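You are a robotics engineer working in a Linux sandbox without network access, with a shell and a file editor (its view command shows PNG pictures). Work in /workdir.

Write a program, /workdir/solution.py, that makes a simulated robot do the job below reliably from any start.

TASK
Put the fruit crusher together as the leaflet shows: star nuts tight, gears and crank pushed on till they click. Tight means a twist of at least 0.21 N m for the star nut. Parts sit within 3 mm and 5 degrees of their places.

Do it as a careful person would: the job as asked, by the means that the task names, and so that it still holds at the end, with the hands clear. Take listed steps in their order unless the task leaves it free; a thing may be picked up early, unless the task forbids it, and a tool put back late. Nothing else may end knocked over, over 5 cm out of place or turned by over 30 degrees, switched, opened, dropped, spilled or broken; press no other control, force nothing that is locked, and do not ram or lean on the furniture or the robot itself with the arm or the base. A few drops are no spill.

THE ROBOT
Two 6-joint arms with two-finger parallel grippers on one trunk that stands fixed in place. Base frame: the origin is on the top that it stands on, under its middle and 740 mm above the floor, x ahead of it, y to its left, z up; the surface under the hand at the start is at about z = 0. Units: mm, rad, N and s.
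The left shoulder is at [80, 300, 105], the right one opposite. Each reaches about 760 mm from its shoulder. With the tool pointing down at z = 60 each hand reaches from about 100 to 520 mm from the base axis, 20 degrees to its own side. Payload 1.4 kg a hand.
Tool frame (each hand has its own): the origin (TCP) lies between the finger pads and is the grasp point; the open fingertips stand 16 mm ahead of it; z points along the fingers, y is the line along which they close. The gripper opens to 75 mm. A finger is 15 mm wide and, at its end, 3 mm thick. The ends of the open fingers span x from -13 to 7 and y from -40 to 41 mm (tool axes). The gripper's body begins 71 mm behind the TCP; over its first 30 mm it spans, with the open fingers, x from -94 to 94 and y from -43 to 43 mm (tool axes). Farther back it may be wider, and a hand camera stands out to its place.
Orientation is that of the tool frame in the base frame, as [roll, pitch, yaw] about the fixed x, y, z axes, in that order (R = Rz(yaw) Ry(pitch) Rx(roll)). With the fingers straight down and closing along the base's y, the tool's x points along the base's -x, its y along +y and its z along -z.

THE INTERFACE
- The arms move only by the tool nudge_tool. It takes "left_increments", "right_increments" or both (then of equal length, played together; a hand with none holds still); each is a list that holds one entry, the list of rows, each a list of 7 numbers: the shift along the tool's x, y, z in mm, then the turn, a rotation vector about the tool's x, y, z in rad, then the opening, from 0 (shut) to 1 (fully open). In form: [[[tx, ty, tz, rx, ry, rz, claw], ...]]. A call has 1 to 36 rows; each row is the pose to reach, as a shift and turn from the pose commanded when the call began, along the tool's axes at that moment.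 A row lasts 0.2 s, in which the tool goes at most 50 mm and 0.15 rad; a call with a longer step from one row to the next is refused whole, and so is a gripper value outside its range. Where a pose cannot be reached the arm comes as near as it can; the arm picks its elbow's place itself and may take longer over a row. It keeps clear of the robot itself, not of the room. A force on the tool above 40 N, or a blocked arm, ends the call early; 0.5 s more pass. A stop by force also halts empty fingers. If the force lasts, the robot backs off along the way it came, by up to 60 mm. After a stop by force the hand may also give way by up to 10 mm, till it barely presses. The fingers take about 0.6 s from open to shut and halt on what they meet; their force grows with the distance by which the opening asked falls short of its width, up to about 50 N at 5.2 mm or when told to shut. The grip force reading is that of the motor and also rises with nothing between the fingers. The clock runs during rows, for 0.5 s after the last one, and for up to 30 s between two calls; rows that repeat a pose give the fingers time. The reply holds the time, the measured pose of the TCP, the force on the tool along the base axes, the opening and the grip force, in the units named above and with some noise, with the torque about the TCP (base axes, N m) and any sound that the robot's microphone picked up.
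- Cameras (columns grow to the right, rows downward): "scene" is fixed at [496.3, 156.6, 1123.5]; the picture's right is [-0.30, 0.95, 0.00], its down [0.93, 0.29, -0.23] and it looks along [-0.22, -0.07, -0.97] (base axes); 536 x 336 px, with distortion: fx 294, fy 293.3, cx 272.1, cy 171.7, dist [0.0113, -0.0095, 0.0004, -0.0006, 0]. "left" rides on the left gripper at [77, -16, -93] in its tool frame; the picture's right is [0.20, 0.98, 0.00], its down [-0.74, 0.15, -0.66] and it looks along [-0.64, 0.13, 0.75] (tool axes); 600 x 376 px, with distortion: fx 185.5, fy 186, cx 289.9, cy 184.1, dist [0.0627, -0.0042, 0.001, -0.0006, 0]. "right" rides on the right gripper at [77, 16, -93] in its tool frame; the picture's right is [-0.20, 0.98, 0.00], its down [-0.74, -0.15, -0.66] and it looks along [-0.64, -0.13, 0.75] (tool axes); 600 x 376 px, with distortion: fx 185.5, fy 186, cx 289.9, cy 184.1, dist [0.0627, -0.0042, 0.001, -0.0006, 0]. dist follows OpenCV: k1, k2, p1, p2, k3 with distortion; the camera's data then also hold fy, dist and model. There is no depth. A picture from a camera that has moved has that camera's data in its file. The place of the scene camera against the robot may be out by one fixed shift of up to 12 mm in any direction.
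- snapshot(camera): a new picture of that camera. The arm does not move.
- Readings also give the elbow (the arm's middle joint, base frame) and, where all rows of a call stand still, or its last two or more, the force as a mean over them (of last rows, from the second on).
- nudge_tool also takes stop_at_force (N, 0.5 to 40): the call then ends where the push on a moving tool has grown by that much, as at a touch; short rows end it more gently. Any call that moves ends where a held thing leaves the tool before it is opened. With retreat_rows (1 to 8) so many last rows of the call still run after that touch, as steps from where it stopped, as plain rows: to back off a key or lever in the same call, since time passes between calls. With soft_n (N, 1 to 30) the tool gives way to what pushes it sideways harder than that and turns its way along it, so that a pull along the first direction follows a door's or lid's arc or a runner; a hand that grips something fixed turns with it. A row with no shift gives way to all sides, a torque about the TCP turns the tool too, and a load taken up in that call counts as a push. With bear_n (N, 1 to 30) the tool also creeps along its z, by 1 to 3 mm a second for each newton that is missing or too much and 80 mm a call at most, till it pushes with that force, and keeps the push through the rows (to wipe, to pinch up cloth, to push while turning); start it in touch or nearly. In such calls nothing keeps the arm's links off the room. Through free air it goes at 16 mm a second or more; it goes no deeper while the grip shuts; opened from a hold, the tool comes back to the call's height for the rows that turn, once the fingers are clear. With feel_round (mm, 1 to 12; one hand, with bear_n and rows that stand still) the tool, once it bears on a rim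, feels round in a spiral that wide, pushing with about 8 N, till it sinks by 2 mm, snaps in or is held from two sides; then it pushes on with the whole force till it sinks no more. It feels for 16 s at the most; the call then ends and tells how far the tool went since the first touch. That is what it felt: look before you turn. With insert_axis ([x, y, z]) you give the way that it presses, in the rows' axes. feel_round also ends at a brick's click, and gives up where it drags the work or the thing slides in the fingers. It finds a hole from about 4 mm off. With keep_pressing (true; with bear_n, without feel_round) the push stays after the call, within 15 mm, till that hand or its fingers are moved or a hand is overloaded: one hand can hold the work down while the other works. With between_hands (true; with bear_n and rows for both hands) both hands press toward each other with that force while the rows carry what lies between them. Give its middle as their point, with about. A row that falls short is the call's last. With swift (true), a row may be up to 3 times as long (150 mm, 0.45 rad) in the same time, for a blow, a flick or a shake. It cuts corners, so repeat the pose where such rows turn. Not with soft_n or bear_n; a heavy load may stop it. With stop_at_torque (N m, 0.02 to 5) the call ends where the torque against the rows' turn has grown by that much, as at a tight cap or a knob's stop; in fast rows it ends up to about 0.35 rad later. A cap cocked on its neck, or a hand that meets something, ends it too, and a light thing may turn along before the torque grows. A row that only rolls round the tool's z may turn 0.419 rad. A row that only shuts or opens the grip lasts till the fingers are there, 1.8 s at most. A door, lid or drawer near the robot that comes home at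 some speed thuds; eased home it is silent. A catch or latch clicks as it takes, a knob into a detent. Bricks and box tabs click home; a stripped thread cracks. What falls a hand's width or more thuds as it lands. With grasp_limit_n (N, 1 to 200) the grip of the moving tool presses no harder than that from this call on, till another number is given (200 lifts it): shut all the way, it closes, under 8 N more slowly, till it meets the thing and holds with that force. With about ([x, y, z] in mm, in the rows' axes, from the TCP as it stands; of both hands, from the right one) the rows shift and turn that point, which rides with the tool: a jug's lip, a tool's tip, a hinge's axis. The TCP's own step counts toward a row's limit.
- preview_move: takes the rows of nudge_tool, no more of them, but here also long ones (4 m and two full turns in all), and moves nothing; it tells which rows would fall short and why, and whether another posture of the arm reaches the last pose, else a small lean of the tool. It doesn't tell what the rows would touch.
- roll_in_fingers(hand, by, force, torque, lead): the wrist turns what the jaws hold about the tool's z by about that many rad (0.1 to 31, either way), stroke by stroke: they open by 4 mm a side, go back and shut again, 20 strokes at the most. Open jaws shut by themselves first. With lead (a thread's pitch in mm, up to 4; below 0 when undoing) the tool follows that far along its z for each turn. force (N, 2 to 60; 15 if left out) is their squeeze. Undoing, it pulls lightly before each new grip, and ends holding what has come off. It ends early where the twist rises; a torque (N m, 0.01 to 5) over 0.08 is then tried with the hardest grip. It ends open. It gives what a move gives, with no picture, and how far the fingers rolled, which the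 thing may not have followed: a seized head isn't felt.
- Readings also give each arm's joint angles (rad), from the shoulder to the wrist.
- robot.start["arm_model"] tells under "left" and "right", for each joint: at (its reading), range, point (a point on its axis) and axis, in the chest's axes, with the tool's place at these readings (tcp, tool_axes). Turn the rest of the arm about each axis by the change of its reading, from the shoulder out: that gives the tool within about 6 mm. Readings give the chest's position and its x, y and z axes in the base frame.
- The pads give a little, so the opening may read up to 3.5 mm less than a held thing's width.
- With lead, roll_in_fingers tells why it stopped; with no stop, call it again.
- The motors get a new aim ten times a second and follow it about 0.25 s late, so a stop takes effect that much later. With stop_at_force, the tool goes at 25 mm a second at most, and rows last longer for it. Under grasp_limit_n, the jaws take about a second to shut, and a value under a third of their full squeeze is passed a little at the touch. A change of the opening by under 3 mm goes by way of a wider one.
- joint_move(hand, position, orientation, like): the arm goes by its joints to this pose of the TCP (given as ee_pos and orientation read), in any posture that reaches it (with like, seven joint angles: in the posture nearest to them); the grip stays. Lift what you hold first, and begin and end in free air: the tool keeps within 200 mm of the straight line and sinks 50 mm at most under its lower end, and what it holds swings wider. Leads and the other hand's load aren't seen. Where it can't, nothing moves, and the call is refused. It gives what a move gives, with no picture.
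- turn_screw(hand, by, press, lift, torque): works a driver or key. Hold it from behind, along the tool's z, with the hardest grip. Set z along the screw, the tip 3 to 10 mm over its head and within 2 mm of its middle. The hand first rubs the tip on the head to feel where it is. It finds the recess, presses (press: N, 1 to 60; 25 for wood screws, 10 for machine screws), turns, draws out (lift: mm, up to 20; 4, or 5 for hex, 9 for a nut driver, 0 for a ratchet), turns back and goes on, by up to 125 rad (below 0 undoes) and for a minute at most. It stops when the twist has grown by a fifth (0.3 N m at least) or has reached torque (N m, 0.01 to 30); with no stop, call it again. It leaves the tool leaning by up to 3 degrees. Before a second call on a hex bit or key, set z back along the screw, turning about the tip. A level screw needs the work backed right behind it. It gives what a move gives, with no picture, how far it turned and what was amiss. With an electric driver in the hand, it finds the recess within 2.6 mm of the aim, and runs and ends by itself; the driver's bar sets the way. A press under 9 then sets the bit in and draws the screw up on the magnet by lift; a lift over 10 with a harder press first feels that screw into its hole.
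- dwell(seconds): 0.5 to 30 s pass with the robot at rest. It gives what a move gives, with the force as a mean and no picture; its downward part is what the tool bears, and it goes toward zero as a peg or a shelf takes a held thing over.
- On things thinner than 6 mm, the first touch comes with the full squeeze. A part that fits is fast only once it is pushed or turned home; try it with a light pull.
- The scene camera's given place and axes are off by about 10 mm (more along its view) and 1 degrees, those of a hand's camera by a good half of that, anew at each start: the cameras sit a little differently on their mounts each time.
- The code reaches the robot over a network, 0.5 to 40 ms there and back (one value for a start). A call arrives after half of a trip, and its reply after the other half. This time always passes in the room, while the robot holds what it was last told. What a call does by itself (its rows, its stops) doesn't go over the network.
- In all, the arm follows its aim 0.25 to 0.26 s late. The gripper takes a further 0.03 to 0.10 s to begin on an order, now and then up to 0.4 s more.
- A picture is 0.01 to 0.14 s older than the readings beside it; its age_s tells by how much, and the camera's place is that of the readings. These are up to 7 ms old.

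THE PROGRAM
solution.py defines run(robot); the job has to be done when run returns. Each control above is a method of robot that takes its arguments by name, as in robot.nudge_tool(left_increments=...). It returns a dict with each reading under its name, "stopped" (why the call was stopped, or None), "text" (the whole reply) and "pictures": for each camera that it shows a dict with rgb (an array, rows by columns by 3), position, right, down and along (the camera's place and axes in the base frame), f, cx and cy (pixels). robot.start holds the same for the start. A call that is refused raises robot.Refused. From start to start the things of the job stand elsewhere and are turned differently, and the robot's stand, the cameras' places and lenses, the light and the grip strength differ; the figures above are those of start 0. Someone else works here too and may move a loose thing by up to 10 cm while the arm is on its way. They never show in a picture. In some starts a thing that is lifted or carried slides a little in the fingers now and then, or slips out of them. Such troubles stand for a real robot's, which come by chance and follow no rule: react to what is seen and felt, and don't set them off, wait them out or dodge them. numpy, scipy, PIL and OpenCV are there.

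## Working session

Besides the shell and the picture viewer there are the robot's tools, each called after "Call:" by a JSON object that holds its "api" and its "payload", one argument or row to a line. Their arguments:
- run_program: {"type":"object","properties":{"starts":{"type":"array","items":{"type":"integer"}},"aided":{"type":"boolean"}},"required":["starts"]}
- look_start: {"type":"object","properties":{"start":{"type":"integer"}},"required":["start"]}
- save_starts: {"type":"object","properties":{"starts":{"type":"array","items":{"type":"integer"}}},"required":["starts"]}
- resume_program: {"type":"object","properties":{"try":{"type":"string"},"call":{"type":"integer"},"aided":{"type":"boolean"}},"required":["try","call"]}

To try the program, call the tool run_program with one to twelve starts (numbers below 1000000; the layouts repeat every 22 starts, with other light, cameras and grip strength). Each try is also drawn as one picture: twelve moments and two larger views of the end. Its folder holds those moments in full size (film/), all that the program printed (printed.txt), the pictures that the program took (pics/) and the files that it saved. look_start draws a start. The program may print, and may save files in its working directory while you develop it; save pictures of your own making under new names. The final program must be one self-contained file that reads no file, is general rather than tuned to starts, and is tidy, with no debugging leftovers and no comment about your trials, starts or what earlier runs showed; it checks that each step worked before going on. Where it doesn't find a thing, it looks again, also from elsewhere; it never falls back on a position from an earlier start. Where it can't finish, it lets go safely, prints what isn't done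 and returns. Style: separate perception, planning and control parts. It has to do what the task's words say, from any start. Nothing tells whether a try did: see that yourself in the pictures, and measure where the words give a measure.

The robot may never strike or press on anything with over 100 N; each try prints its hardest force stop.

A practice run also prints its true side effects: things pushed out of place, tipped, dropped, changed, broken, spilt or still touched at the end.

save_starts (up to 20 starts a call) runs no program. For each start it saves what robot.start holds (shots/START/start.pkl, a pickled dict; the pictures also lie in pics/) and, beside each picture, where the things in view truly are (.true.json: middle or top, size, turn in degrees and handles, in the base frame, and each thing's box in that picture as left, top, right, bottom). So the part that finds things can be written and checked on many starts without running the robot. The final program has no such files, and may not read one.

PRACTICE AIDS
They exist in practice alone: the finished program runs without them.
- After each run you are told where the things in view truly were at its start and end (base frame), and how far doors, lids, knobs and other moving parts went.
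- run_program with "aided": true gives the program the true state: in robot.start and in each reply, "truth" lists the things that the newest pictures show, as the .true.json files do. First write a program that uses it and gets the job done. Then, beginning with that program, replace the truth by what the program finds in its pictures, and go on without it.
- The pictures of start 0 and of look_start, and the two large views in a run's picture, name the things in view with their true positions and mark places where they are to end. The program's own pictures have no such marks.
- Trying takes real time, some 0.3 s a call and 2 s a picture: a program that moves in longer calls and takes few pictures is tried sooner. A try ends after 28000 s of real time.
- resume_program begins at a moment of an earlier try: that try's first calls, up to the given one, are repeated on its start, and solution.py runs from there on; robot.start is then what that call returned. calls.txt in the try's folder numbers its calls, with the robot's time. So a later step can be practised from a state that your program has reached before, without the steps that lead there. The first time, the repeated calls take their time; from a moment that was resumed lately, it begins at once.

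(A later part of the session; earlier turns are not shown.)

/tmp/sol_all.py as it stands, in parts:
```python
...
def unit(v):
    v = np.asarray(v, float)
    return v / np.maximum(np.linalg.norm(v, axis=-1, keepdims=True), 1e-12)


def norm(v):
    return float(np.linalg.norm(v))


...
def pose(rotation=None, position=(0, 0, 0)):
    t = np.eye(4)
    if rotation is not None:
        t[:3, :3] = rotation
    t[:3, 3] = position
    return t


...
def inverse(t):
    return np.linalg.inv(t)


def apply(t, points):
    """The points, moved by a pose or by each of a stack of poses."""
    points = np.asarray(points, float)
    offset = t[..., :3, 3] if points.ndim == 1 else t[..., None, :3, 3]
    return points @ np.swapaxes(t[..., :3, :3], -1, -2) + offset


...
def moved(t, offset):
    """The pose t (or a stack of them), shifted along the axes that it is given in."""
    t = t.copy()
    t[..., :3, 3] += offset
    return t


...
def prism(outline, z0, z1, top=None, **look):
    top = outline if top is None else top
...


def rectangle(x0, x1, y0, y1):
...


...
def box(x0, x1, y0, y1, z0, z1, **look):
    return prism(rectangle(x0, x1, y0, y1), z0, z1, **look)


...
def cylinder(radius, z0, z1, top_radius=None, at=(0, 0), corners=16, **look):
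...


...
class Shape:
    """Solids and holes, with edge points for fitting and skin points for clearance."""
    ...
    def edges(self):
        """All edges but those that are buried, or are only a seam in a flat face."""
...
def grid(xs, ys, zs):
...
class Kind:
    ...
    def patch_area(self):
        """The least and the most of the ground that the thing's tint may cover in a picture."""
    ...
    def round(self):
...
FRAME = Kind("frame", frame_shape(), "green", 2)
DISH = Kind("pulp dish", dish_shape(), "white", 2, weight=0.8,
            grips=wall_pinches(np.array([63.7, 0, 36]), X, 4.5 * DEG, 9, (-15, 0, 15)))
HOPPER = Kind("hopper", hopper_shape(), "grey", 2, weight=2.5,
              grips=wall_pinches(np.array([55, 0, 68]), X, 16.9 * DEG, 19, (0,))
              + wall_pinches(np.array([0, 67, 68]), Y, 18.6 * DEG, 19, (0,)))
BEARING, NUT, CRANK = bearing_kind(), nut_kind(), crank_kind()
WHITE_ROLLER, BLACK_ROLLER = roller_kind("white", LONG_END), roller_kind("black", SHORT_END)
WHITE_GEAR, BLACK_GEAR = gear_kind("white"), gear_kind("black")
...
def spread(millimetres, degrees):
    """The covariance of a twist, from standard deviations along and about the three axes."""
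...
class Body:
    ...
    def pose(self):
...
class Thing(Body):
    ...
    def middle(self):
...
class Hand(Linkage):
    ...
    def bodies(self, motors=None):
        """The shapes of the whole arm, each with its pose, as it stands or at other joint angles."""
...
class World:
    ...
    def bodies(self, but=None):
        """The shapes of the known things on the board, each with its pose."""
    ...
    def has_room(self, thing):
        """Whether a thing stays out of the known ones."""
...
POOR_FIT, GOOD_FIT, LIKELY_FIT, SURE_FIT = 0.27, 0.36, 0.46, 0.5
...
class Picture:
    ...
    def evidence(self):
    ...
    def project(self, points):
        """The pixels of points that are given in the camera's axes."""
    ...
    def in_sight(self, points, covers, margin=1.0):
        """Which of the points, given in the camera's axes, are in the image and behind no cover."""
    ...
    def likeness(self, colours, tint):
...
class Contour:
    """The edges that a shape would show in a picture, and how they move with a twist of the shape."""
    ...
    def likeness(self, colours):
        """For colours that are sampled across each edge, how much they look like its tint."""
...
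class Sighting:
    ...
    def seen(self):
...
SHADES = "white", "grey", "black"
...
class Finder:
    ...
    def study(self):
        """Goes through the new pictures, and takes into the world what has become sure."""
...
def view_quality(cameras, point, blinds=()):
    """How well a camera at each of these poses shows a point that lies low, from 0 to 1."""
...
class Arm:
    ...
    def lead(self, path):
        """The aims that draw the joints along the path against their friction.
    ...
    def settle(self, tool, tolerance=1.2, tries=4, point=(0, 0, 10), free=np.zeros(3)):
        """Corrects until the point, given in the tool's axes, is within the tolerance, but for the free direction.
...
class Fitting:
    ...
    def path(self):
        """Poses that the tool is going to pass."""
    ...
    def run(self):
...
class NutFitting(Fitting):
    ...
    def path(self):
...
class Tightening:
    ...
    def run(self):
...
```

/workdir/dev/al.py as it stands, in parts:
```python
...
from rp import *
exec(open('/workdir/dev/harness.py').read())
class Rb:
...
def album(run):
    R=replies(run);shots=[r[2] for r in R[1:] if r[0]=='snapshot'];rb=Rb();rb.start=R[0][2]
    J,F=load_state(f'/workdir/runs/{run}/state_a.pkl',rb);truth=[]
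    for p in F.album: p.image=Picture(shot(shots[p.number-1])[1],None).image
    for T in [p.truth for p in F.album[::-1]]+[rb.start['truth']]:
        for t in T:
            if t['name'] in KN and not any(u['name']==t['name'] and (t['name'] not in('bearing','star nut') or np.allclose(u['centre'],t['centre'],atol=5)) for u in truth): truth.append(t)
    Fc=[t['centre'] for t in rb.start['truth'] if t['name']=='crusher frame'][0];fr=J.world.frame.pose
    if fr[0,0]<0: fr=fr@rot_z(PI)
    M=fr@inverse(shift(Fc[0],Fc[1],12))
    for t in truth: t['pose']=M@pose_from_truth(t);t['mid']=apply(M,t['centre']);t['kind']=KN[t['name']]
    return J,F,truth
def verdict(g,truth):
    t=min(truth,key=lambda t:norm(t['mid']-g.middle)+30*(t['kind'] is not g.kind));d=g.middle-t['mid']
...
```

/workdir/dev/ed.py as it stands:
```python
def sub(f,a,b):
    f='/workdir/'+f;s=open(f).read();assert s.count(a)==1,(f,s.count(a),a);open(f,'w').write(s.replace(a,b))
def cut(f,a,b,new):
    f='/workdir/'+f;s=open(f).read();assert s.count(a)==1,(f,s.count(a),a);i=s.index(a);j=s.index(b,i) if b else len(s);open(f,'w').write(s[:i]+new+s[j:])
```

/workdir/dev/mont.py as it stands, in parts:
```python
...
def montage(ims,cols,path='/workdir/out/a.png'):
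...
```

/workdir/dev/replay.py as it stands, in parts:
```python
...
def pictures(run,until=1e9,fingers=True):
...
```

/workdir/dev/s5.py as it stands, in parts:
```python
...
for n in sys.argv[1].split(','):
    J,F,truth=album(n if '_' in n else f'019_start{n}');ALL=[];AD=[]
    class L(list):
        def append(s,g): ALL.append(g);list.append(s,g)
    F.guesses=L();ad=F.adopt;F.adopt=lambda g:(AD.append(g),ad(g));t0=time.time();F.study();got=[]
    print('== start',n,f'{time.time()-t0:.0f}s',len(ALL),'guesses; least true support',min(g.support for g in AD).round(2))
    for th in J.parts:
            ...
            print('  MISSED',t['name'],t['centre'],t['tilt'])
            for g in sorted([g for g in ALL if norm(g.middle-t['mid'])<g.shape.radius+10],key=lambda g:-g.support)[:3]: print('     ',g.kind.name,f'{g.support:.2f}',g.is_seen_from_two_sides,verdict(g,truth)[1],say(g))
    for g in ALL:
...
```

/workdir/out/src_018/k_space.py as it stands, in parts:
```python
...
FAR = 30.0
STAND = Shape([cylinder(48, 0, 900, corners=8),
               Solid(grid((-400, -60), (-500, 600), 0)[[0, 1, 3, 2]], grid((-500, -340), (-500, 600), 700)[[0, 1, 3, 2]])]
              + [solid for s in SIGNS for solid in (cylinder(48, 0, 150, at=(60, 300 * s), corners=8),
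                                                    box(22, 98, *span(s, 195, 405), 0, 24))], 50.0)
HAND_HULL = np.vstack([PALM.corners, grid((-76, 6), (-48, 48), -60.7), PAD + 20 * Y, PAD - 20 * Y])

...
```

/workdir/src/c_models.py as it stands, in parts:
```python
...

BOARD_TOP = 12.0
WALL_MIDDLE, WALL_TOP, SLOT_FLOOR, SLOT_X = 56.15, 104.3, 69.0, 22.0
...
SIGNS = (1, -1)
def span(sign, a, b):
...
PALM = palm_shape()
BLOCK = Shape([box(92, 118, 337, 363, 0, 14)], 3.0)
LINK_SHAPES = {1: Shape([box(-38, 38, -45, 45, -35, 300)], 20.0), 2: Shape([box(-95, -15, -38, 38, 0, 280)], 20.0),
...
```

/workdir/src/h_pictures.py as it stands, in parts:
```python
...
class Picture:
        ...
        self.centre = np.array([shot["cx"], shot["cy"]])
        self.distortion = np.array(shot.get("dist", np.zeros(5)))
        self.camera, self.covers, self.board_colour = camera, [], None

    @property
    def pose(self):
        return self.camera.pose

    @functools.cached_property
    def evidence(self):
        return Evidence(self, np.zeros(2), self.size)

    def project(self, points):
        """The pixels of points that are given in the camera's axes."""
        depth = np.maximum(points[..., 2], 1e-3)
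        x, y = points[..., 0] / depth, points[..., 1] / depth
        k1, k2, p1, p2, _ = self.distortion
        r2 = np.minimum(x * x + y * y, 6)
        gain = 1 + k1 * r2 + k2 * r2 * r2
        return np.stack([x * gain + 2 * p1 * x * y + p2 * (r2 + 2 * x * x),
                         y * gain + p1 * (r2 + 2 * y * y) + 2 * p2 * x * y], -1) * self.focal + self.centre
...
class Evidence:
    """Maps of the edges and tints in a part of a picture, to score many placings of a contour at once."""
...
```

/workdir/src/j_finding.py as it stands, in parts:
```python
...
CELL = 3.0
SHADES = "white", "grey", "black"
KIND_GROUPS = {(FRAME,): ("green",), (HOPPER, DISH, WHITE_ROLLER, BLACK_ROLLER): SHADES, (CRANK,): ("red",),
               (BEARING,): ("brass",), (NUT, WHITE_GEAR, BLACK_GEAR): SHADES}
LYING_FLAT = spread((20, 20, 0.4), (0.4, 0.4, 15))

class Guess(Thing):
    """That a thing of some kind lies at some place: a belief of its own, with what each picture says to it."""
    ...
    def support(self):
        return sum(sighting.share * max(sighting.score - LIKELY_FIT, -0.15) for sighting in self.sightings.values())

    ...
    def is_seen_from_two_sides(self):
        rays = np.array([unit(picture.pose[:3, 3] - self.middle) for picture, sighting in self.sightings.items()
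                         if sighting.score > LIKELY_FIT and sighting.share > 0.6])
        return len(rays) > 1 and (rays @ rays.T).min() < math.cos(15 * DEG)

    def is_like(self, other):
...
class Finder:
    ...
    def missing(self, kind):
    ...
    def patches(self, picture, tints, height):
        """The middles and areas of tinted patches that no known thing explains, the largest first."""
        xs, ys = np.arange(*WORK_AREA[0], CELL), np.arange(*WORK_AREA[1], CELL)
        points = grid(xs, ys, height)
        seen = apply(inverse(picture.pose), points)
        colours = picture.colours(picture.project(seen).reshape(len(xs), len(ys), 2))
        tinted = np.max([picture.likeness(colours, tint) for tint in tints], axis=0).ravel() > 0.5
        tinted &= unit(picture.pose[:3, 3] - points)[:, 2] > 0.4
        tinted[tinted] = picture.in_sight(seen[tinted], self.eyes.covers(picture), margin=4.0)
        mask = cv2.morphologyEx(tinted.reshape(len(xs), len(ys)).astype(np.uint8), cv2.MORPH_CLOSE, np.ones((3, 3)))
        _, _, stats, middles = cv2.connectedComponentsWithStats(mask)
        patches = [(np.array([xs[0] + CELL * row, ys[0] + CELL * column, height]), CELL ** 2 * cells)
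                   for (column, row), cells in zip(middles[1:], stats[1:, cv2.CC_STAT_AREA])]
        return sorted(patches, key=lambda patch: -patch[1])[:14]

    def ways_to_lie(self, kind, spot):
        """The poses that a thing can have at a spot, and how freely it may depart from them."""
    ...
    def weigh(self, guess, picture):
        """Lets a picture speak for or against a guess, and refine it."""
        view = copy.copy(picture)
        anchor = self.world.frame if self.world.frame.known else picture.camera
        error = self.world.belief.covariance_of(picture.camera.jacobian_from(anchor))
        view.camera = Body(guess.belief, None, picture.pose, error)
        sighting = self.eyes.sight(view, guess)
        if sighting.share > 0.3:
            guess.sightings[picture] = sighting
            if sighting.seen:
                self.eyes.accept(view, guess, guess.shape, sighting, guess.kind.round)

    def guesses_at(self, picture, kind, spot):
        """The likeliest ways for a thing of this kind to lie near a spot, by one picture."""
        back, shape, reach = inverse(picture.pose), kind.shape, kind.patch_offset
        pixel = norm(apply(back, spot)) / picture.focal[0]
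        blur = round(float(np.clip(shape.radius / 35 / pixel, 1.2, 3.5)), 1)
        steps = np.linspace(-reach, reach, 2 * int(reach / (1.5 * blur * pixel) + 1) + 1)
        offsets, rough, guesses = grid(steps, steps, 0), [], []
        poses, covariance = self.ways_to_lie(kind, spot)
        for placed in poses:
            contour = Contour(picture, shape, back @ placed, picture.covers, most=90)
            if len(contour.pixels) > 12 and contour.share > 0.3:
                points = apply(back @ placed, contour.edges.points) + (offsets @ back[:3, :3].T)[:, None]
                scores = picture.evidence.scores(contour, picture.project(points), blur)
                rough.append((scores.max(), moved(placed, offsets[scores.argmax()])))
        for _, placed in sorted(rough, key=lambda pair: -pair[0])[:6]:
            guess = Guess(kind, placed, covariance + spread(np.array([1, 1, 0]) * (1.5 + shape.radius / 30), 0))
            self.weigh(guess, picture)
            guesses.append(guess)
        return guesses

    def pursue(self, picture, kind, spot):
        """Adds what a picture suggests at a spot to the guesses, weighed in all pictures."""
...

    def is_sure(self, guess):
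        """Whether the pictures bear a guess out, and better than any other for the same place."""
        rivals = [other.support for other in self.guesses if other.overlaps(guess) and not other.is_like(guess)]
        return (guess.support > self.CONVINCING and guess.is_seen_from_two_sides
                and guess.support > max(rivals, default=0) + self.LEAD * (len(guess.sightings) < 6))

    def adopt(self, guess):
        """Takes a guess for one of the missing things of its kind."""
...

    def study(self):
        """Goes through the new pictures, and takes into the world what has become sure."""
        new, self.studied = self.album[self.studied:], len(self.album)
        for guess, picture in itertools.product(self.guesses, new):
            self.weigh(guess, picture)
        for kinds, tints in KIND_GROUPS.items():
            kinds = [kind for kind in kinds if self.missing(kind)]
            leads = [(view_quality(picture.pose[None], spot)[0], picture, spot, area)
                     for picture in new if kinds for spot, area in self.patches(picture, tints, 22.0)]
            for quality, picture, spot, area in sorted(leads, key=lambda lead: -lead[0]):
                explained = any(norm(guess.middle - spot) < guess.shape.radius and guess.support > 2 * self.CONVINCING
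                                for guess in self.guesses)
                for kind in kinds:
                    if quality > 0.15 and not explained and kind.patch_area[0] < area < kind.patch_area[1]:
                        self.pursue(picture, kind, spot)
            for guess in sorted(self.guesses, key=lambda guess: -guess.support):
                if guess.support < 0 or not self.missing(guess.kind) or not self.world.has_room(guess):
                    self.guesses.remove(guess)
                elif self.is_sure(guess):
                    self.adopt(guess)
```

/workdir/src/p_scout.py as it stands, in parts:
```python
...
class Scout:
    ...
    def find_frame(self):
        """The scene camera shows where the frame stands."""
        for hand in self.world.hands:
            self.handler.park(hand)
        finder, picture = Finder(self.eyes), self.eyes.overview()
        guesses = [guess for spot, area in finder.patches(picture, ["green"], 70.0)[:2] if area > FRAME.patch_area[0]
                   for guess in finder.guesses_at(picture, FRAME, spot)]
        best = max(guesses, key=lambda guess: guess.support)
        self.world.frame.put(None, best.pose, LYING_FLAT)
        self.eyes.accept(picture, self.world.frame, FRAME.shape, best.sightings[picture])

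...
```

```bash
cd /workdir/dev; export OMP_NUM_THREADS=1 OPENBLAS_NUM_THREADS=1; cat > /tmp/e.py <<'E'
import sys; sys.path.insert(0,'/workdir/dev')
from ed import *
sub('dev/al.py','''    Fc=[t['centre'] for t in rb.start['truth']''','''    relate(J,truth)
    return J,F,truth
def relate(J,truth):
    rb=J.robot
    Fc=[t['centre'] for t in rb.start['truth']''')
sub('dev/al.py','''KN[t['name']]
    return J,F,truth
''','''KN[t['name']]
''')
sub('dev/s5.py','F.study();got=[]','F.study();got=[];relate(J,truth)')
E
python /tmp/e.py; cat > s6.py <<'E'
from al import *
import cProfile,pstats
J,F,truth=album('019_start12');cProfile.run('F.study()','/tmp/prof');pstats.Stats('/tmp/prof').sort_stats('cumtime').print_stats(22)
E
python s6.py | grep -v "^$" | cut -c1-130 | tail -23
```

```text
   ncalls  tottime  percall  cumtime  percall filename:lineno(function)
        1    0.000    0.000  164.674  164.674 {built-in method builtins.exec}
        1    0.000    0.000  164.673  164.673 <string>:1(<module>)
        1    0.010    0.010  164.673  164.673 /tmp/sol_all.py:1554(study)
      176    0.021    0.000  162.294    0.922 /tmp/sol_all.py:1529(pursue)
      176    4.927    0.028  157.244    0.893 /tmp/sol_all.py:1509(guesses_at)
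     1086    0.024    0.000   88.750    0.082 /tmp/sol_all.py:1497(weigh)
     1086    0.010    0.000   88.017    0.081 <string>:38(sight)
     1086    0.041    0.000   88.007    0.081 /tmp/sol_all.py:1360(sight)
     1086    0.789    0.001   87.543    0.081 /tmp/sol_all.py:1286(fit_shape)
    12378    2.782    0.000   76.285    0.006 /tmp/sol_all.py:1146(scores)
      934    5.311    0.006   58.862    0.063 /tmp/sol_all.py:1220(search)
    40850   28.156    0.001   58.126    0.001 /tmp/sol_all.py:1136(read)
    10075    1.030    0.000   42.729    0.004 /tmp/sol_all.py:1162(__init__)
    42708   13.408    0.000   38.281    0.001 /tmp/sol_all.py:1154(<genexpr>)
    10143    2.121    0.000   18.688    0.002 /tmp/sol_all.py:1105(in_sight)
    65601   15.739    0.000   17.503    0.000 /tmp/sol_all.py:1095(project)
   135052    9.581    0.000   17.441    0.000 /tmp/sol_all.py:311(hides)
   212995    0.244    0.000   15.818    0.000 {method 'clip' of 'numpy.ndarray' objects}
    24218    1.969    0.000   12.700    0.001 /tmp/sol_all.py:1182(move_to)
```

```bash
cd /workdir/dev; export OMP_NUM_THREADS=1 OPENBLAS_NUM_THREADS=1; cat > /tmp/e.py <<'E'
import sys; sys.path.insert(0,'/workdir/dev')
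from ed import *
cut('src/j_finding.py','    def study(self):',None,'''    def settle(self):
        """Takes the guesses that have become sure into the world, and drops those that cannot hold."""
        for guess in sorted(self.guesses, key=lambda guess: -guess.support):
            if guess.support < 0 or not self.missing(guess.kind) or not self.world.has_room(guess):
                self.guesses.remove(guess)
            elif self.is_sure(guess):
                self.adopt(guess)

    def leads(self, pictures, kinds):
        """The patches in the pictures that may be things of these kinds, the most promising first."""
        leads, least = [], min(kind.patch_area[0] for kind in kinds)
        for picture in pictures:
            leads += [(view_quality(picture.pose[None], spot)[0] * min(area / least, 4), picture, spot, area)
                      for spot, area in self.patches(picture, KIND_GROUPS[kinds], 22.0) if area > least]
        return [lead[1:] for lead in sorted(leads, key=lambda lead: -lead[0]) if lead[0] > 0.25]

    def study(self):
        """Goes through the pictures that are new."""
        new, self.studied = self.album[self.studied:], len(self.album)
        for guess, picture in itertools.product(self.guesses, new):
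            self.weigh(guess, picture)
        for kinds in (kinds for kinds in KIND_GROUPS if any(map(self.missing, kinds))):
            tried = []
            for picture, spot, area in self.leads(new, kinds):
                found = [thing for thing in self.world.things if thing.known and thing.kind in kinds]
                if (sum(norm(spot - other) < 25 for other in tried) < 2
                        and all(norm(spot - thing.middle) > 0.9 * thing.shape.radius for thing in found)):
                    tried.append(spot)
                    for kind in filter(self.missing, kinds):
                        if kind.patch_area[0] < area < kind.patch_area[1]:
                            self.pursue(picture, kind, spot)
                    self.settle()
        self.settle()
''')
sub('src/j_finding.py','''        for _, placed in sorted(rough, key=lambda pair: -pair[0])[:6]:
            guess = Guess(kind, placed, covariance + spread(np.array([1, 1, 0]) * (1.5 + shape.radius / 30), 0))
            self.weigh(guess, picture)
            guesses.append(guess)
''','''        for _, placed in sorted(rough, key=lambda pair: -pair[0])[:6]:
            guess = Guess(kind, placed, covariance + spread(np.array([1, 1, 0]) * (1.5 + shape.radius / 30), 0))
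            self.weigh(guess, picture)
            guesses.append(guess)
            if len(guesses) > 2 and max(guess.support for guess in guesses) < -0.04:
                break
''')
sub('dev/s5.py','def append(s,g): ALL.append(g);list.append(s,g)','def append(s,g): ALL.append(g);list.append(s,g)\n    NP=[0];pu=F.pursue;F.pursue=lambda *a:(NP.append(1),pu(*a))')
sub('dev/s5.py',"len(ALL),'guesses;","len(NP),'pursuits',len(ALL),'guesses;")
E
python /tmp/e.py; (python s5.py 0,1,2,3,5,6 > /tmp/a.txt 2>&1 &  python s5.py 9,11,12,14,16,18 > /tmp/b.txt 2>&1; wait); cat /tmp/a.txt /tmp/b.txt | cut -c1-150
```

```text
== start 0 41s 90 pursuits 26 guesses; least true support 0.4
  ok  crank [468. 420.  36.] d [ 1.3  1.3 -3. ] a 2 tilt 14
  MISSED white gear [502.0, 171.0, 19.0] 31
  MISSED star nut [211.0, 461.0, 12.0] 3
      star nut -0.09 False d [-3.9  4.1 -0.2] a 60 tilt 3 13:53/51 20:41/39 9:40/26 10:52/32s4
      star nut -0.16 False d [-1.5  6.8  0.1] a 42 tilt 3 13:55/49 20:39/35 9:40/22 10:43/25s4
      star nut -0.21 False d [-2.1  5.3  0.8] a 57 tilt 3 13:56/60 20:38/32 9:24/19 10:20/17s5
  MISSED star nut [437.0, 123.0, 24.0] 0
      star nut 0.22 True d [ 1.2  0.3 -1.6] a 3 tilt 0 5:62/41 6:56/34 13:54/21s7 20:60/36 15:54/38
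== start 1 29s 64 pursuits 25 guesses; least true support 0.43
== start 2 42s 79 pursuits 25 guesses; least true support 0.35
  ok  white roller [205. 310.  32.] d [-0.9  4.1 -1.3] a 0 tilt 90
  MISSED star nut [132.0, 511.0, 12.0] 0
      star nut 0.20 True d [-1.3  2.3 -1.6] a 2 tilt 0 16:56/50 17:61/56s9
== start 3 64s 98 pursuits 27 guesses; least true support 0.28
  BAD white roller [218. 262.  27.] FALSE near long-shafted roller 9
  MISSED pulp dish [250.0, -90.0, 30.0] 0
      pulp dish 0.64 False d [-1.7 -0.7 -1.2] a 0 tilt 0 22:76/77 6:69/67s5 7:56/69s4 15:52/21s7 18:59/33s6 19:51/29s8 20:75/84s6
      hopper -0.66 False FALSE near pulp dish 39 20:54/33s5 22:29/8s7 13:23/-0s7 6:21/1s6 19:27/0s8 15:22/5s9 18:28/16s5 5:28/-0s4
  MISSED long-shafted roller [214.0, 259.0, 32.0] 90
      black roller 0.61 True d [-1.  -0.8 -0.9] a 0 tilt 90 21:61/41s7 14:76/86s8 10:61/40s8 11:68/49s8 16:71/47s6 9:50/22s5
      white roller 0.31 True FALSE near long-shafted roller 9 21:63/44 14:66/52s8 15:27/17 11:77/85s7 9:38/40s3
  MISSED hopper [247.0, -260.0, 46.0] 0
      hopper 0.18 True d [-1.4 -2.2 -0.3] a 0 tilt 0 13:61/54s7 19:62/53s8 12:69/56s9 18:58/53s5 6:15/-1 5:14/0s6
  MISSED star nut [216.0, 576.0, 12.0] 180
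== start 5 40s 77 pursuits 28 guesses; least true support 0.5
  MISSED black gear [515.0, 317.0, 16.0] 18
== start 6 28s 41 pursuits 25 guesses; least true support 0.39
  BAD white roller [209. 268.  32.] FALSE near long-shafted roller 36
  BAD black roller [295. 278.  32.] FALSE near short-shafted roller 18
  MISSED long-shafted roller [214.0, 309.0, 32.0] 90
      white roller 0.39 True FALSE near long-shafted roller 35 14:73/50s7 18:55/31 10:68/31s7 15:73/43s8 22:49/48
      white roller 0.03 True FALSE near long-shafted roller 24 14:58/30s9 15:72/35s8 18:47/25 10:52/28s7 22:43/34
  MISSED short-shafted roller [299.0, 300.0, 32.0] 90
      black roller 0.59 True FALSE near short-shafted roller 17 14:60/52s7 22:52/55 7:60/64 10:61/53s9 11:49/50s8 5:64/52s7 15:60/44s5
      white roller 0.39 True FALSE near long-shafted roller 35 14:73/50s7 18:55/31 10:68/31s7 15:73/43s8 22:49/48
      white roller 0.03 True FALSE near long-shafted roller 24 14:58/30s9 15:72/35s8 18:47/25 10:52/28s7 22:43/34
== start 9 38s 61 pursuits 22 guesses; least true support 0.42
  MISSED bearing [513.0, 100.0, 17.0] 0
      bearing 0.38 False d [-2.4  0.8  1.6] a 2 tilt 0 7:76/59 5:69/49s6 6:62/32s5
      bearing 0.13 False FALSE near bearing 9 7:50/58 5:60/48s8 6:41/41s4
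  MISSED hopper [409.0, -343.0, 46.0] 0
      hopper 0.04 True FALSE near hopper 10 13:52/41s8 16:48/43 22:48/24 5:71/5 6:62/11
  MISSED black gear [515.0, 215.0, 16.0] 18
== start 11 51s 99 pursuits 24 guesses; least true support 0.58
  MISSED white gear [501.0, 232.0, 20.0] 33
  MISSED star nut [200.0, 549.0, 24.0] 0
  MISSED black gear [138.0, 462.0, 10.0] 0
      star nut 0.00 False FALSE near black gear 16 13:48/42s8
== start 12 28s 35 pursuits 23 guesses; least true support 0.27
  MISSED bearing [135.0, 35.0, 17.0] 0
      bearing 0.22 False d [-0.8 -0.8 -0.6] a 1 tilt 0 15:71/60
      bearing 0.08 False d [-0.   0.7  1.2] a 175 tilt 0 15:52/59
== start 14 26s 37 pursuits 26 guesses; least true support 0.5
  BAD crank [133. 469.  10.] FALSE near crank 24
  MISSED crank [121.0, 478.0, 11.0] 88
      crank 0.50 True FALSE near crank 23 22:62/51 14:54/80 18:51/71s7 19:55/75
      crank 0.34 True d [ 1.7 -0.5 -1.7] a 10 tilt 88 22:61/76 14:50/87
== start 16 43s 68 pursuits 20 guesses; least true support 0.45
  MISSED bearing [519.0, -77.0, 9.0] 90
      bearing 0.30 False d [ 1.7 -0.7  0.7] a 11 tilt 90 9:73/51 5:61/29s5 6:63/76s3
      bearing 0.24 False d [ 0.  -1.1  1.6] a 14 tilt 90 9:72/51 5:51/29s5 6:60/72s3
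      bearing -0.04 False FALSE near bearing 13 9:49/50 5:35/21s5 6:51/39s3
  MISSED black gear [509.0, 233.0, 17.0] 22
== start 18 39s 58 pursuits 20 guesses; least true support 0.53
  MISSED star nut [507.0, 514.0, 14.0] 69
  MISSED star nut [98.0, 441.0, 12.0] 180
```

```bash
cd /workdir/dev; export OMP_NUM_THREADS=1 OPENBLAS_NUM_THREADS=1; cat > s7.py <<'E'
from al import *
ims=[]
for a in sys.argv[1:]:
    n,name,*k=a.split(':');J,F,truth=album(n if '_' in n else f'019_start{n}');t=[t for t in truth if name in t['name']][int(k[0]) if k else 0];r=t['kind'].shape.radius
    q=[view_quality(p.pose[None],t['mid'],J.world.bodies())[0] for p in F.album]
    for i in np.argsort(q)[::-1][:3]:
        p=F.album[i];c=p.project(apply(inverse(p.pose),t['mid']));half=max(2*r*185/norm(p.pose[:3,3]-t['mid']),35)*(.8 if r>60 else 1);sc=100/half
        M=np.array([[sc,0,100-sc*c[0]],[0,sc,100-sc*c[1]]]);im=cv2.warpAffine(p.image,M,(200,200),flags=cv2.INTER_CUBIC)
        m=np.stack([p.likeness(im,x) for x in SHADES],-1)*255
        im=np.vstack([gam(im.clip(0,255)[:,:,::-1]),m.astype(np.uint8)[::2,::2].repeat(2,1)]);cv2.putText(im,f'{n} p{p.number} q{q[i]:.2f}',(3,14),0,.45,(0,255,255));ims.append(im)
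montage(ims,6)
E
python s7.py 6:long 14:crank 0:white 5:black 9:black 11:white
```

```text
(no output)
```

View /workdir/out/a.png

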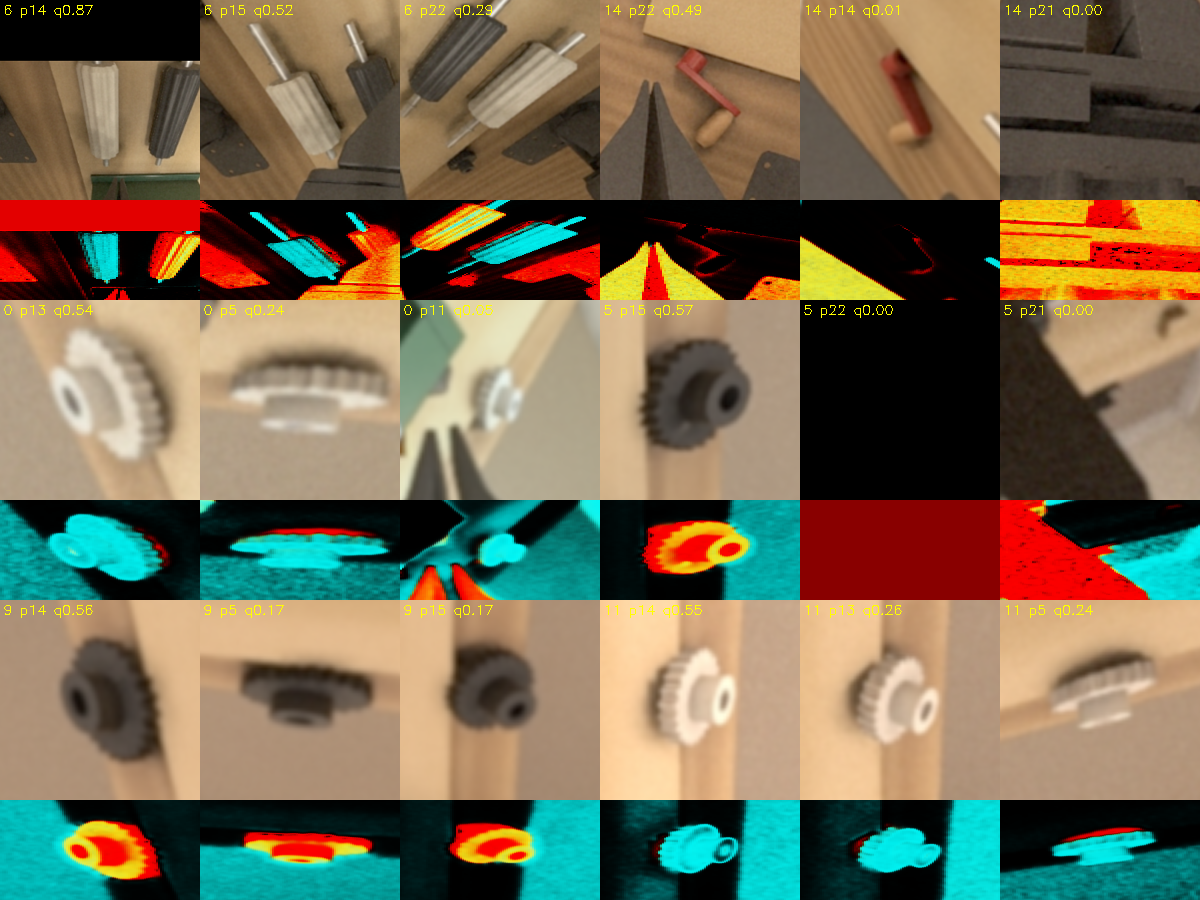

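```bash
cd /workdir/dev; export OMP_NUM_THREADS=1 OPENBLAS_NUM_THREADS=1; cat > /tmp/e.py <<'E'
import sys; sys.path.insert(0,'/workdir/dev')
from ed import *
cut('src/j_finding.py','SHADES = ','LYING_FLAT','''KIND_GROUPS = {(FRAME,): ("green",), (BLACK_ROLLER,): ("black",), (HOPPER, DISH, WHITE_ROLLER): ("white", "grey"),
               (CRANK,): ("red",), (NUT, BLACK_GEAR): ("black",), (BEARING,): ("brass",), (WHITE_GEAR,): ("white",)}
''')
sub('src/j_finding.py','''        return sum(sighting.share * max(sighting.score - LIKELY_FIT, -0.15) for sighting in self.sightings.values())''',
'''        return sum(min(s.share, s.length / 150) * max(min(s.score - LIKELY_FIT, s.tint - 0.12), -0.15)
                   for s in self.sightings.values())''')
sub('src/j_finding.py','if sighting.score > LIKELY_FIT and sighting.share > 0.6])','if sighting.score > LIKELY_FIT and sighting.share > 0.5])')
sub('src/j_finding.py','''        tinted &= unit(picture.pose[:3, 3] - points)[:, 2] > 0.4
        tinted[tinted] = picture.in_sight(seen[tinted], self.eyes.covers(picture), margin=4.0)
''','''        rays = unit(picture.pose[:3, 3] - points)
        tinted &= rays[:, 2] > 0.4
        if "white" in tints:
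            tinted &= (points - rays * height / rays[:, 2:])[:, 0] < self.world.board.middle[0] + TABLE_FRONT
        covers = self.eyes.covers(picture) + [(STAND, inverse(picture.pose))]
        tinted[tinted] = picture.in_sight(seen[tinted], covers, margin=4.0)
''')
cut('src/k_space.py','STAND = Shape','HAND_HULL','')
sub('src/c_models.py','''BLOCK = Shape''','''STAND = Shape([cylinder(48, 0, 900, corners=8),
               prism(rectangle(-400, -60, -500, 600), 0, 700, rectangle(-500, -340, -500, 600))]
              + [solid for s in SIGNS for solid in (cylinder(48, 0, 150, at=(60, 300 * s), corners=8),
                                                    box(22, 98, *span(s, 195, 405), 0, 24))], 50.0)
BLOCK = Shape''')
sub('src/c_models.py','BOARD_TOP = 12.0','BOARD_TOP, TABLE_FRONT = 12.0, 198.0')
sub('src/j_finding.py','''        view = copy.copy(picture)
''','''        if norm(picture.pose[:3, 3] - guess.middle) > 420 and guess.kind is not FRAME:
            return
        view = copy.copy(picture)
''')
cut('src/j_finding.py','    def guesses_at(self','    def is_sure','''    def rough_scores(self, picture, shape, placed, offsets):
        """How well the shape fits the picture when shifted by each offset, times the share that shows; and that share."""
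        back = inverse(picture.pose)
        contour = Contour(picture, shape, back @ placed, picture.covers, most=70)
        if len(contour.pixels) < 12:
            return np.zeros(len(offsets)), 0.0
        blur = np.clip(shape.radius / 35 * picture.focal[0] / norm(apply(back @ placed, shape.middle)), 1.2, 3.2)
        points = apply(back @ placed, contour.edges.points) + (offsets @ back[:3, :3].T)[:, None]
        return contour.share * picture.evidence.scores(contour, picture.project(points), round(2 * blur) / 2 + 0.2), contour.share

    def guesses_at(self, pictures, kind, spot):
        """The likeliest ways for a thing of this kind to lie near a spot, each weighed in the first of the pictures."""
        reach = kind.patch_offset
        steps = np.linspace(-reach, reach, 2 * int(reach / max(2.3, kind.shape.radius / 22) + 1) + 1)
        offsets, rough, guesses = grid(steps, steps, 0), [], []
        poses, covariance = self.ways_to_lie(kind, spot)
        for placed in poses:
            scores, shares = map(sum, zip(*(self.rough_scores(picture, kind.shape, placed, offsets) for picture in pictures)))
            rough.append(((scores.max() + 0.15) / (shares + 0.6), moved(placed, offsets[scores.argmax()])))
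        for _, placed in sorted(rough, key=lambda pair: -pair[0])[:6]:
            guesses.append(Guess(kind, placed, covariance + spread(np.array([1, 1, 0]) * (1.5 + kind.shape.radius / 30), 0)))
            self.weigh(guesses[-1], pictures[0])
            if len(guesses) > 2 and max(guess.support for guess in guesses) < -0.04:
                break
        return guesses

    def pursue(self, picture, kind, spot):
        """Adds what the pictures suggest at a spot to the guesses, each weighed in all of them."""
        others = [other for other in self.album if other is not picture]
        qualities = view_quality(np.array([other.pose for other in self.album]), spot, self.world.bodies())
        others.sort(key=lambda other: -qualities[self.album.index(other)])
        helpers = [other for other in others[:2] if qualities[self.album.index(other)] > 0.1]
        for guess in sorted(self.guesses_at([picture] + helpers, kind, spot), key=lambda guess: -guess.support)[:4]:
            if guess.support > 0 and not any(guess.is_like(other) for other in self.guesses):
                for other in others:
                    if guess.support > -0.1:
                        self.weigh(guess, other)
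                self.guesses.append(guess)

''')
sub('src/p_scout.py','finder.guesses_at(picture, FRAME, spot)','finder.guesses_at([picture], FRAME, spot)')
sub('dev/s7.py','for x in SHADES',"for x in ('white','grey','black')")
sub('dev/s5.py',"[:3]: print('     '","[:2]: print('     '")
E
python /tmp/e.py; (python s5.py 0,1,2,3,5,6 > /tmp/a.txt 2>&1 &  python s5.py 9,11,12,14,16,18 > /tmp/b.txt 2>&1; wait); cat /tmp/a.txt /tmp/b.txt | cut -c1-150
```

```text
Still running in the background as job /tmp/bash_jobs.1000/2cb5bdb818e5 (pid 7303).
```

```bash
cat /tmp/a.txt /tmp/b.txt | cut -c1-150; top -bn1 | head -12; free -m
```

```text
top - 17:54:31 up 10:28,  0 users,  load average: 4.93, 4.52, 3.22
Tasks: 85 total, 5 running, 80 sleep, 0 d-sleep, 0 stopped, 0 zombie
%Cpu(s):  0.3 us, 63.5 sy,  0.0 ni,  1.0 id, 11.3 wa,  0.0 hi,  2.3 si, 21.6 st 
MiB Mem :   3984.7 total,     80.9 free,   3903.8 used,     41.1 buff/cache     
MiB Swap:      0.0 total,      0.0 free,      0.0 used.     80.9 avail Mem 

  PID USER      PR  NI    VIRT    RES    SHR S  %CPU  %MEM     TIME+ COMMAND
   51 root      20   0       0      0      0 R  22.3   0.0  10:57.92 kswapd0
 7308 agent     20   0 2369668   1.9g    720 R   7.1  49.3   5:33.39 python3.13
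 7309 agent     20   0 2224644   1.8g    992 R   5.3  45.7   5:29.97 python3.13
   26 root       0 -20       0      0      0 I   1.8   0.0   0:30.87 kworker/1+
  440 root      20   0   21296  10900    848 R   1.8   0.3   4:01.80 python3.13
               total        used        free      shared  buff/cache   available
Mem:            3984        3903          81          13          47          81
Swap:              0           0           0
```

```bash
kill -- -$(cat /tmp/bash_jobs.1000/2cb5bdb818e5/pid); sleep 2; cd /workdir/dev; export OMP_NUM_THREADS=1 OPENBLAS_NUM_THREADS=1; cat > /tmp/e.py <<'E'
import sys; sys.path.insert(0,'/workdir/dev')
from ed import *
sub('src/h_pictures.py','''    @functools.cached_property
    def evidence(self):
        return Evidence(self, np.zeros(2), self.size)

''','''    def evidence_round(self, point, radius):
        pixels = self.project(apply(inverse(self.pose), point + radius * grid(SIGNS, SIGNS, (-0.5, 0.5))))
        return Evidence(self, pixels.min(0) - 6, pixels.max(0) + 6)

''')
sub('src/j_finding.py','''    def rough_scores(self, picture, shape, placed, offsets):
        """How well the shape fits the picture when shifted by each offset, times the share that shows; and that share."""
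        back = inverse(picture.pose)
''','''    def rough_scores(self, evidence, shape, placed, offsets):
        """How well the shape fits when shifted by each offset, times the share of it that shows; and that share."""
        picture = evidence.picture
        back = inverse(picture.pose)
''')
sub('src/j_finding.py','contour.share * picture.evidence.scores(','contour.share * evidence.scores(')
sub('src/j_finding.py','''        for placed in poses:
            scores, shares = map(sum, zip(*(self.rough_scores(picture, kind.shape, placed, offsets) for picture in pictures)))''','''        maps = [picture.evidence_round(spot, kind.shape.radius + reach) for picture in pictures]
        for placed in poses:
            scores, shares = map(sum, zip(*(self.rough_scores(evidence, kind.shape, placed, offsets) for evidence in maps)))''')
E
python /tmp/e.py; cat > par.sh <<'E'
#!/bin/bash
# par.sh script args... : one process per argument, two at a time
export OMP_NUM_THREADS=1 OPENBLAS_NUM_THREADS=1
s=$1; shift; rm -f /tmp/par_*.txt
printf '%s\n' "$@" | xargs -P2 -I{} sh -c "timeout 280 python $s {} > /tmp/par_{}.txt 2>&1"
for a in "$@"; do cat /tmp/par_$a.txt; done
E
chmod +x par.sh; ./par.sh s5.py 0 1 2 3 5 6 9 11 12 14 16 18 | cut -c1-150
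```

```text
== start 0 39s 45 pursuits 28 guesses; least true support 0.27
  MISSED star nut [211.0, 461.0, 12.0] 3
      star nut 0.01 False d [-4.2  3.5 -0.9] a 49 tilt 3 13:55/46 20:42/39
      star nut 0.00 False d [-4.   4.6  0. ] a 61 tilt 3 13:53/50 20:41/38
  MISSED star nut [437.0, 123.0, 24.0] 0
      star nut 0.22 True d [ 1.5  0.9 -1.5] a 3 tilt 0 5:62/41 6:55/34 13:53/21s7 20:60/40 15:56/37
== start 1 31s 26 pursuits 30 guesses; least true support 0.29
== start 2 46s 48 pursuits 27 guesses; least true support 0.41
  ok  white roller [202. 309.  32.] d [-0.9  3.5 -1.4] a 1 tilt 90
  MISSED crank [467.0, 448.0, 43.0] 0
      crank 0.42 True d [ 0.1  0.1 -0.2] a 15 tilt 0 19:70/47 17:75/69s6 20:74/60s3
      crank 0.39 True d [ 2.8  1.2 -5.5] a 13 tilt 0 19:59/63 17:77/74s6 20:63/61s4
  MISSED star nut [357.0, 468.0, 24.0] 0
      star nut 0.19 True d [-0.1  0.8 -1.5] a 4 tilt 0 20:63/39 17:66/46 13:46/23s7
  MISSED star nut [132.0, 511.0, 12.0] 0
      star nut 0.21 True d [-2.2  2.1 -1.8] a 2 tilt 0 16:57/50 17:61/56s9
== start 3 46s 47 pursuits 22 guesses; least true support 0.28
  MISSED star nut [371.0, 451.0, 24.0] 0
      star nut 0.14 True d [ 1.3  0.1 -1. ] a 7 tilt 0 17:65/37 21:55/38
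  MISSED star nut [216.0, 576.0, 12.0] 180
== start 5 44s 54 pursuits 31 guesses; least true support 0.41
  BAD bearing [ 494. -165.   28.] d [ 0.6 -0.6 -1.5] a 180 tilt 0
  MISSED bearing [483.0, -163.0, 29.0] 0
      bearing 0.45 True d [ 0.8 -1.  -2.2] a 179 tilt 0 22:59/71 20:64/5 14:43/51 9:67/59 7:56/68 6:54/58s5 10:46/41
      bearing 0.13 True d [ 1.7 -1.6 -3.6] a 149 tilt 0 22:56/75 20:42/15 14:44/37 9:58/51 7:35/56 6:53/74s5 10:46/51
  MISSED hopper [301.0, -384.0, 46.0] 0
      hopper 0.16 True d [-0.3 -1.1 -0.6] a 1 tilt 0 13:57/36s8 19:62/60s8
  MISSED black gear [515.0, 317.0, 16.0] 18
      black gear 0.48 False d [ 1.2  0.8 -0.1] a 5 tilt 18 15:79/83 17:80/79s4
      black gear 0.11 False FALSE near black gear 9 15:58/56 17:48/39s4
== start 6 28s 25 pursuits 28 guesses; least true support 0.32
== start 9 35s 31 pursuits 23 guesses; least true support 0.4
  MISSED bearing [461.0, 123.0, 29.0] 0
      bearing -0.11 False FALSE near bearing 13 5:46/58 7:33/51s5 20:38/29
      bearing -0.12 False FALSE near bearing 12 5:49/55 7:38/41s6 20:34/30
  MISSED bearing [513.0, 100.0, 17.0] 0
      bearing 0.04 False FALSE near bearing 10 7:48/54 5:55/42s8 6:36/48s6
      bearing -0.19 False FALSE near bearing 25 7:54/46 5:47/5s8 20:34/11
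== start 11 45s 51 pursuits 33 guesses; least true support 0.49
  MISSED star nut [200.0, 549.0, 24.0] 0
  MISSED black gear [138.0, 462.0, 10.0] 0
== start 12 38s 43 pursuits 28 guesses; least true support 0.33
  MISSED bearing [135.0, 35.0, 17.0] 0
      bearing 0.21 False d [-0.9 -0.9 -1. ] a 0 tilt 0 15:71/59
      bearing 0.08 False d [-0.7 -0.9 -0.8] a 176 tilt 0 15:60/39
  MISSED star nut [229.0, 430.0, 24.0] 0
      star nut 0.38 False FALSE near star nut 10 21:93/73
      star nut 0.28 False d [-1.2  2.  -4. ] a 7 tilt 0 21:81/75
== start 14 34s 26 pursuits 29 guesses; least true support 0.37
  BAD crank [134. 470.  10.] FALSE near crank 25
  MISSED crank [121.0, 478.0, 11.0] 88
      crank 0.49 True FALSE near crank 23 22:62/51 14:54/80 18:51/70s7 19:53/77
      crank 0.38 True d [ 0.8  0.2 -1.3] a 9 tilt 88 22:60/76 14:49/87 18:45/68s7
== start 16 30s 31 pursuits 26 guesses; least true support 0.57
  MISSED bearing [519.0, -77.0, 9.0] 90
      bearing 0.24 False d [ 1.1 -1.2  1.5] a 13 tilt 90 9:71/51 5:51/30s5 19:63/48s5
      bearing -0.00 False FALSE near bearing 13 9:52/55 5:38/24s4 6:42/49s4
== start 18 35s 44 pursuits 29 guesses; least true support 0.63
  ok  star nut [514. 512.  13.] d [ 2.5  1.7 -2.4] a 0 tilt 69
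  MISSED white gear [445.0, 196.0, 22.0] 0
      white gear 0.13 True d [ 0.6  0.1 -0.3] a 4 tilt 0 19:64/53 15:65/50 14:76/9 22:81/0 9:90/28s5 5:86/-19s8 6:88/16s3
      white gear -0.11 False d [ 2.7 -5.1 -0.9] a 180 tilt 0 15:52/45 19:28/11
  MISSED star nut [98.0, 441.0, 12.0] 180
      star nut 0.01 False FALSE near star nut 11 16:53/35
```

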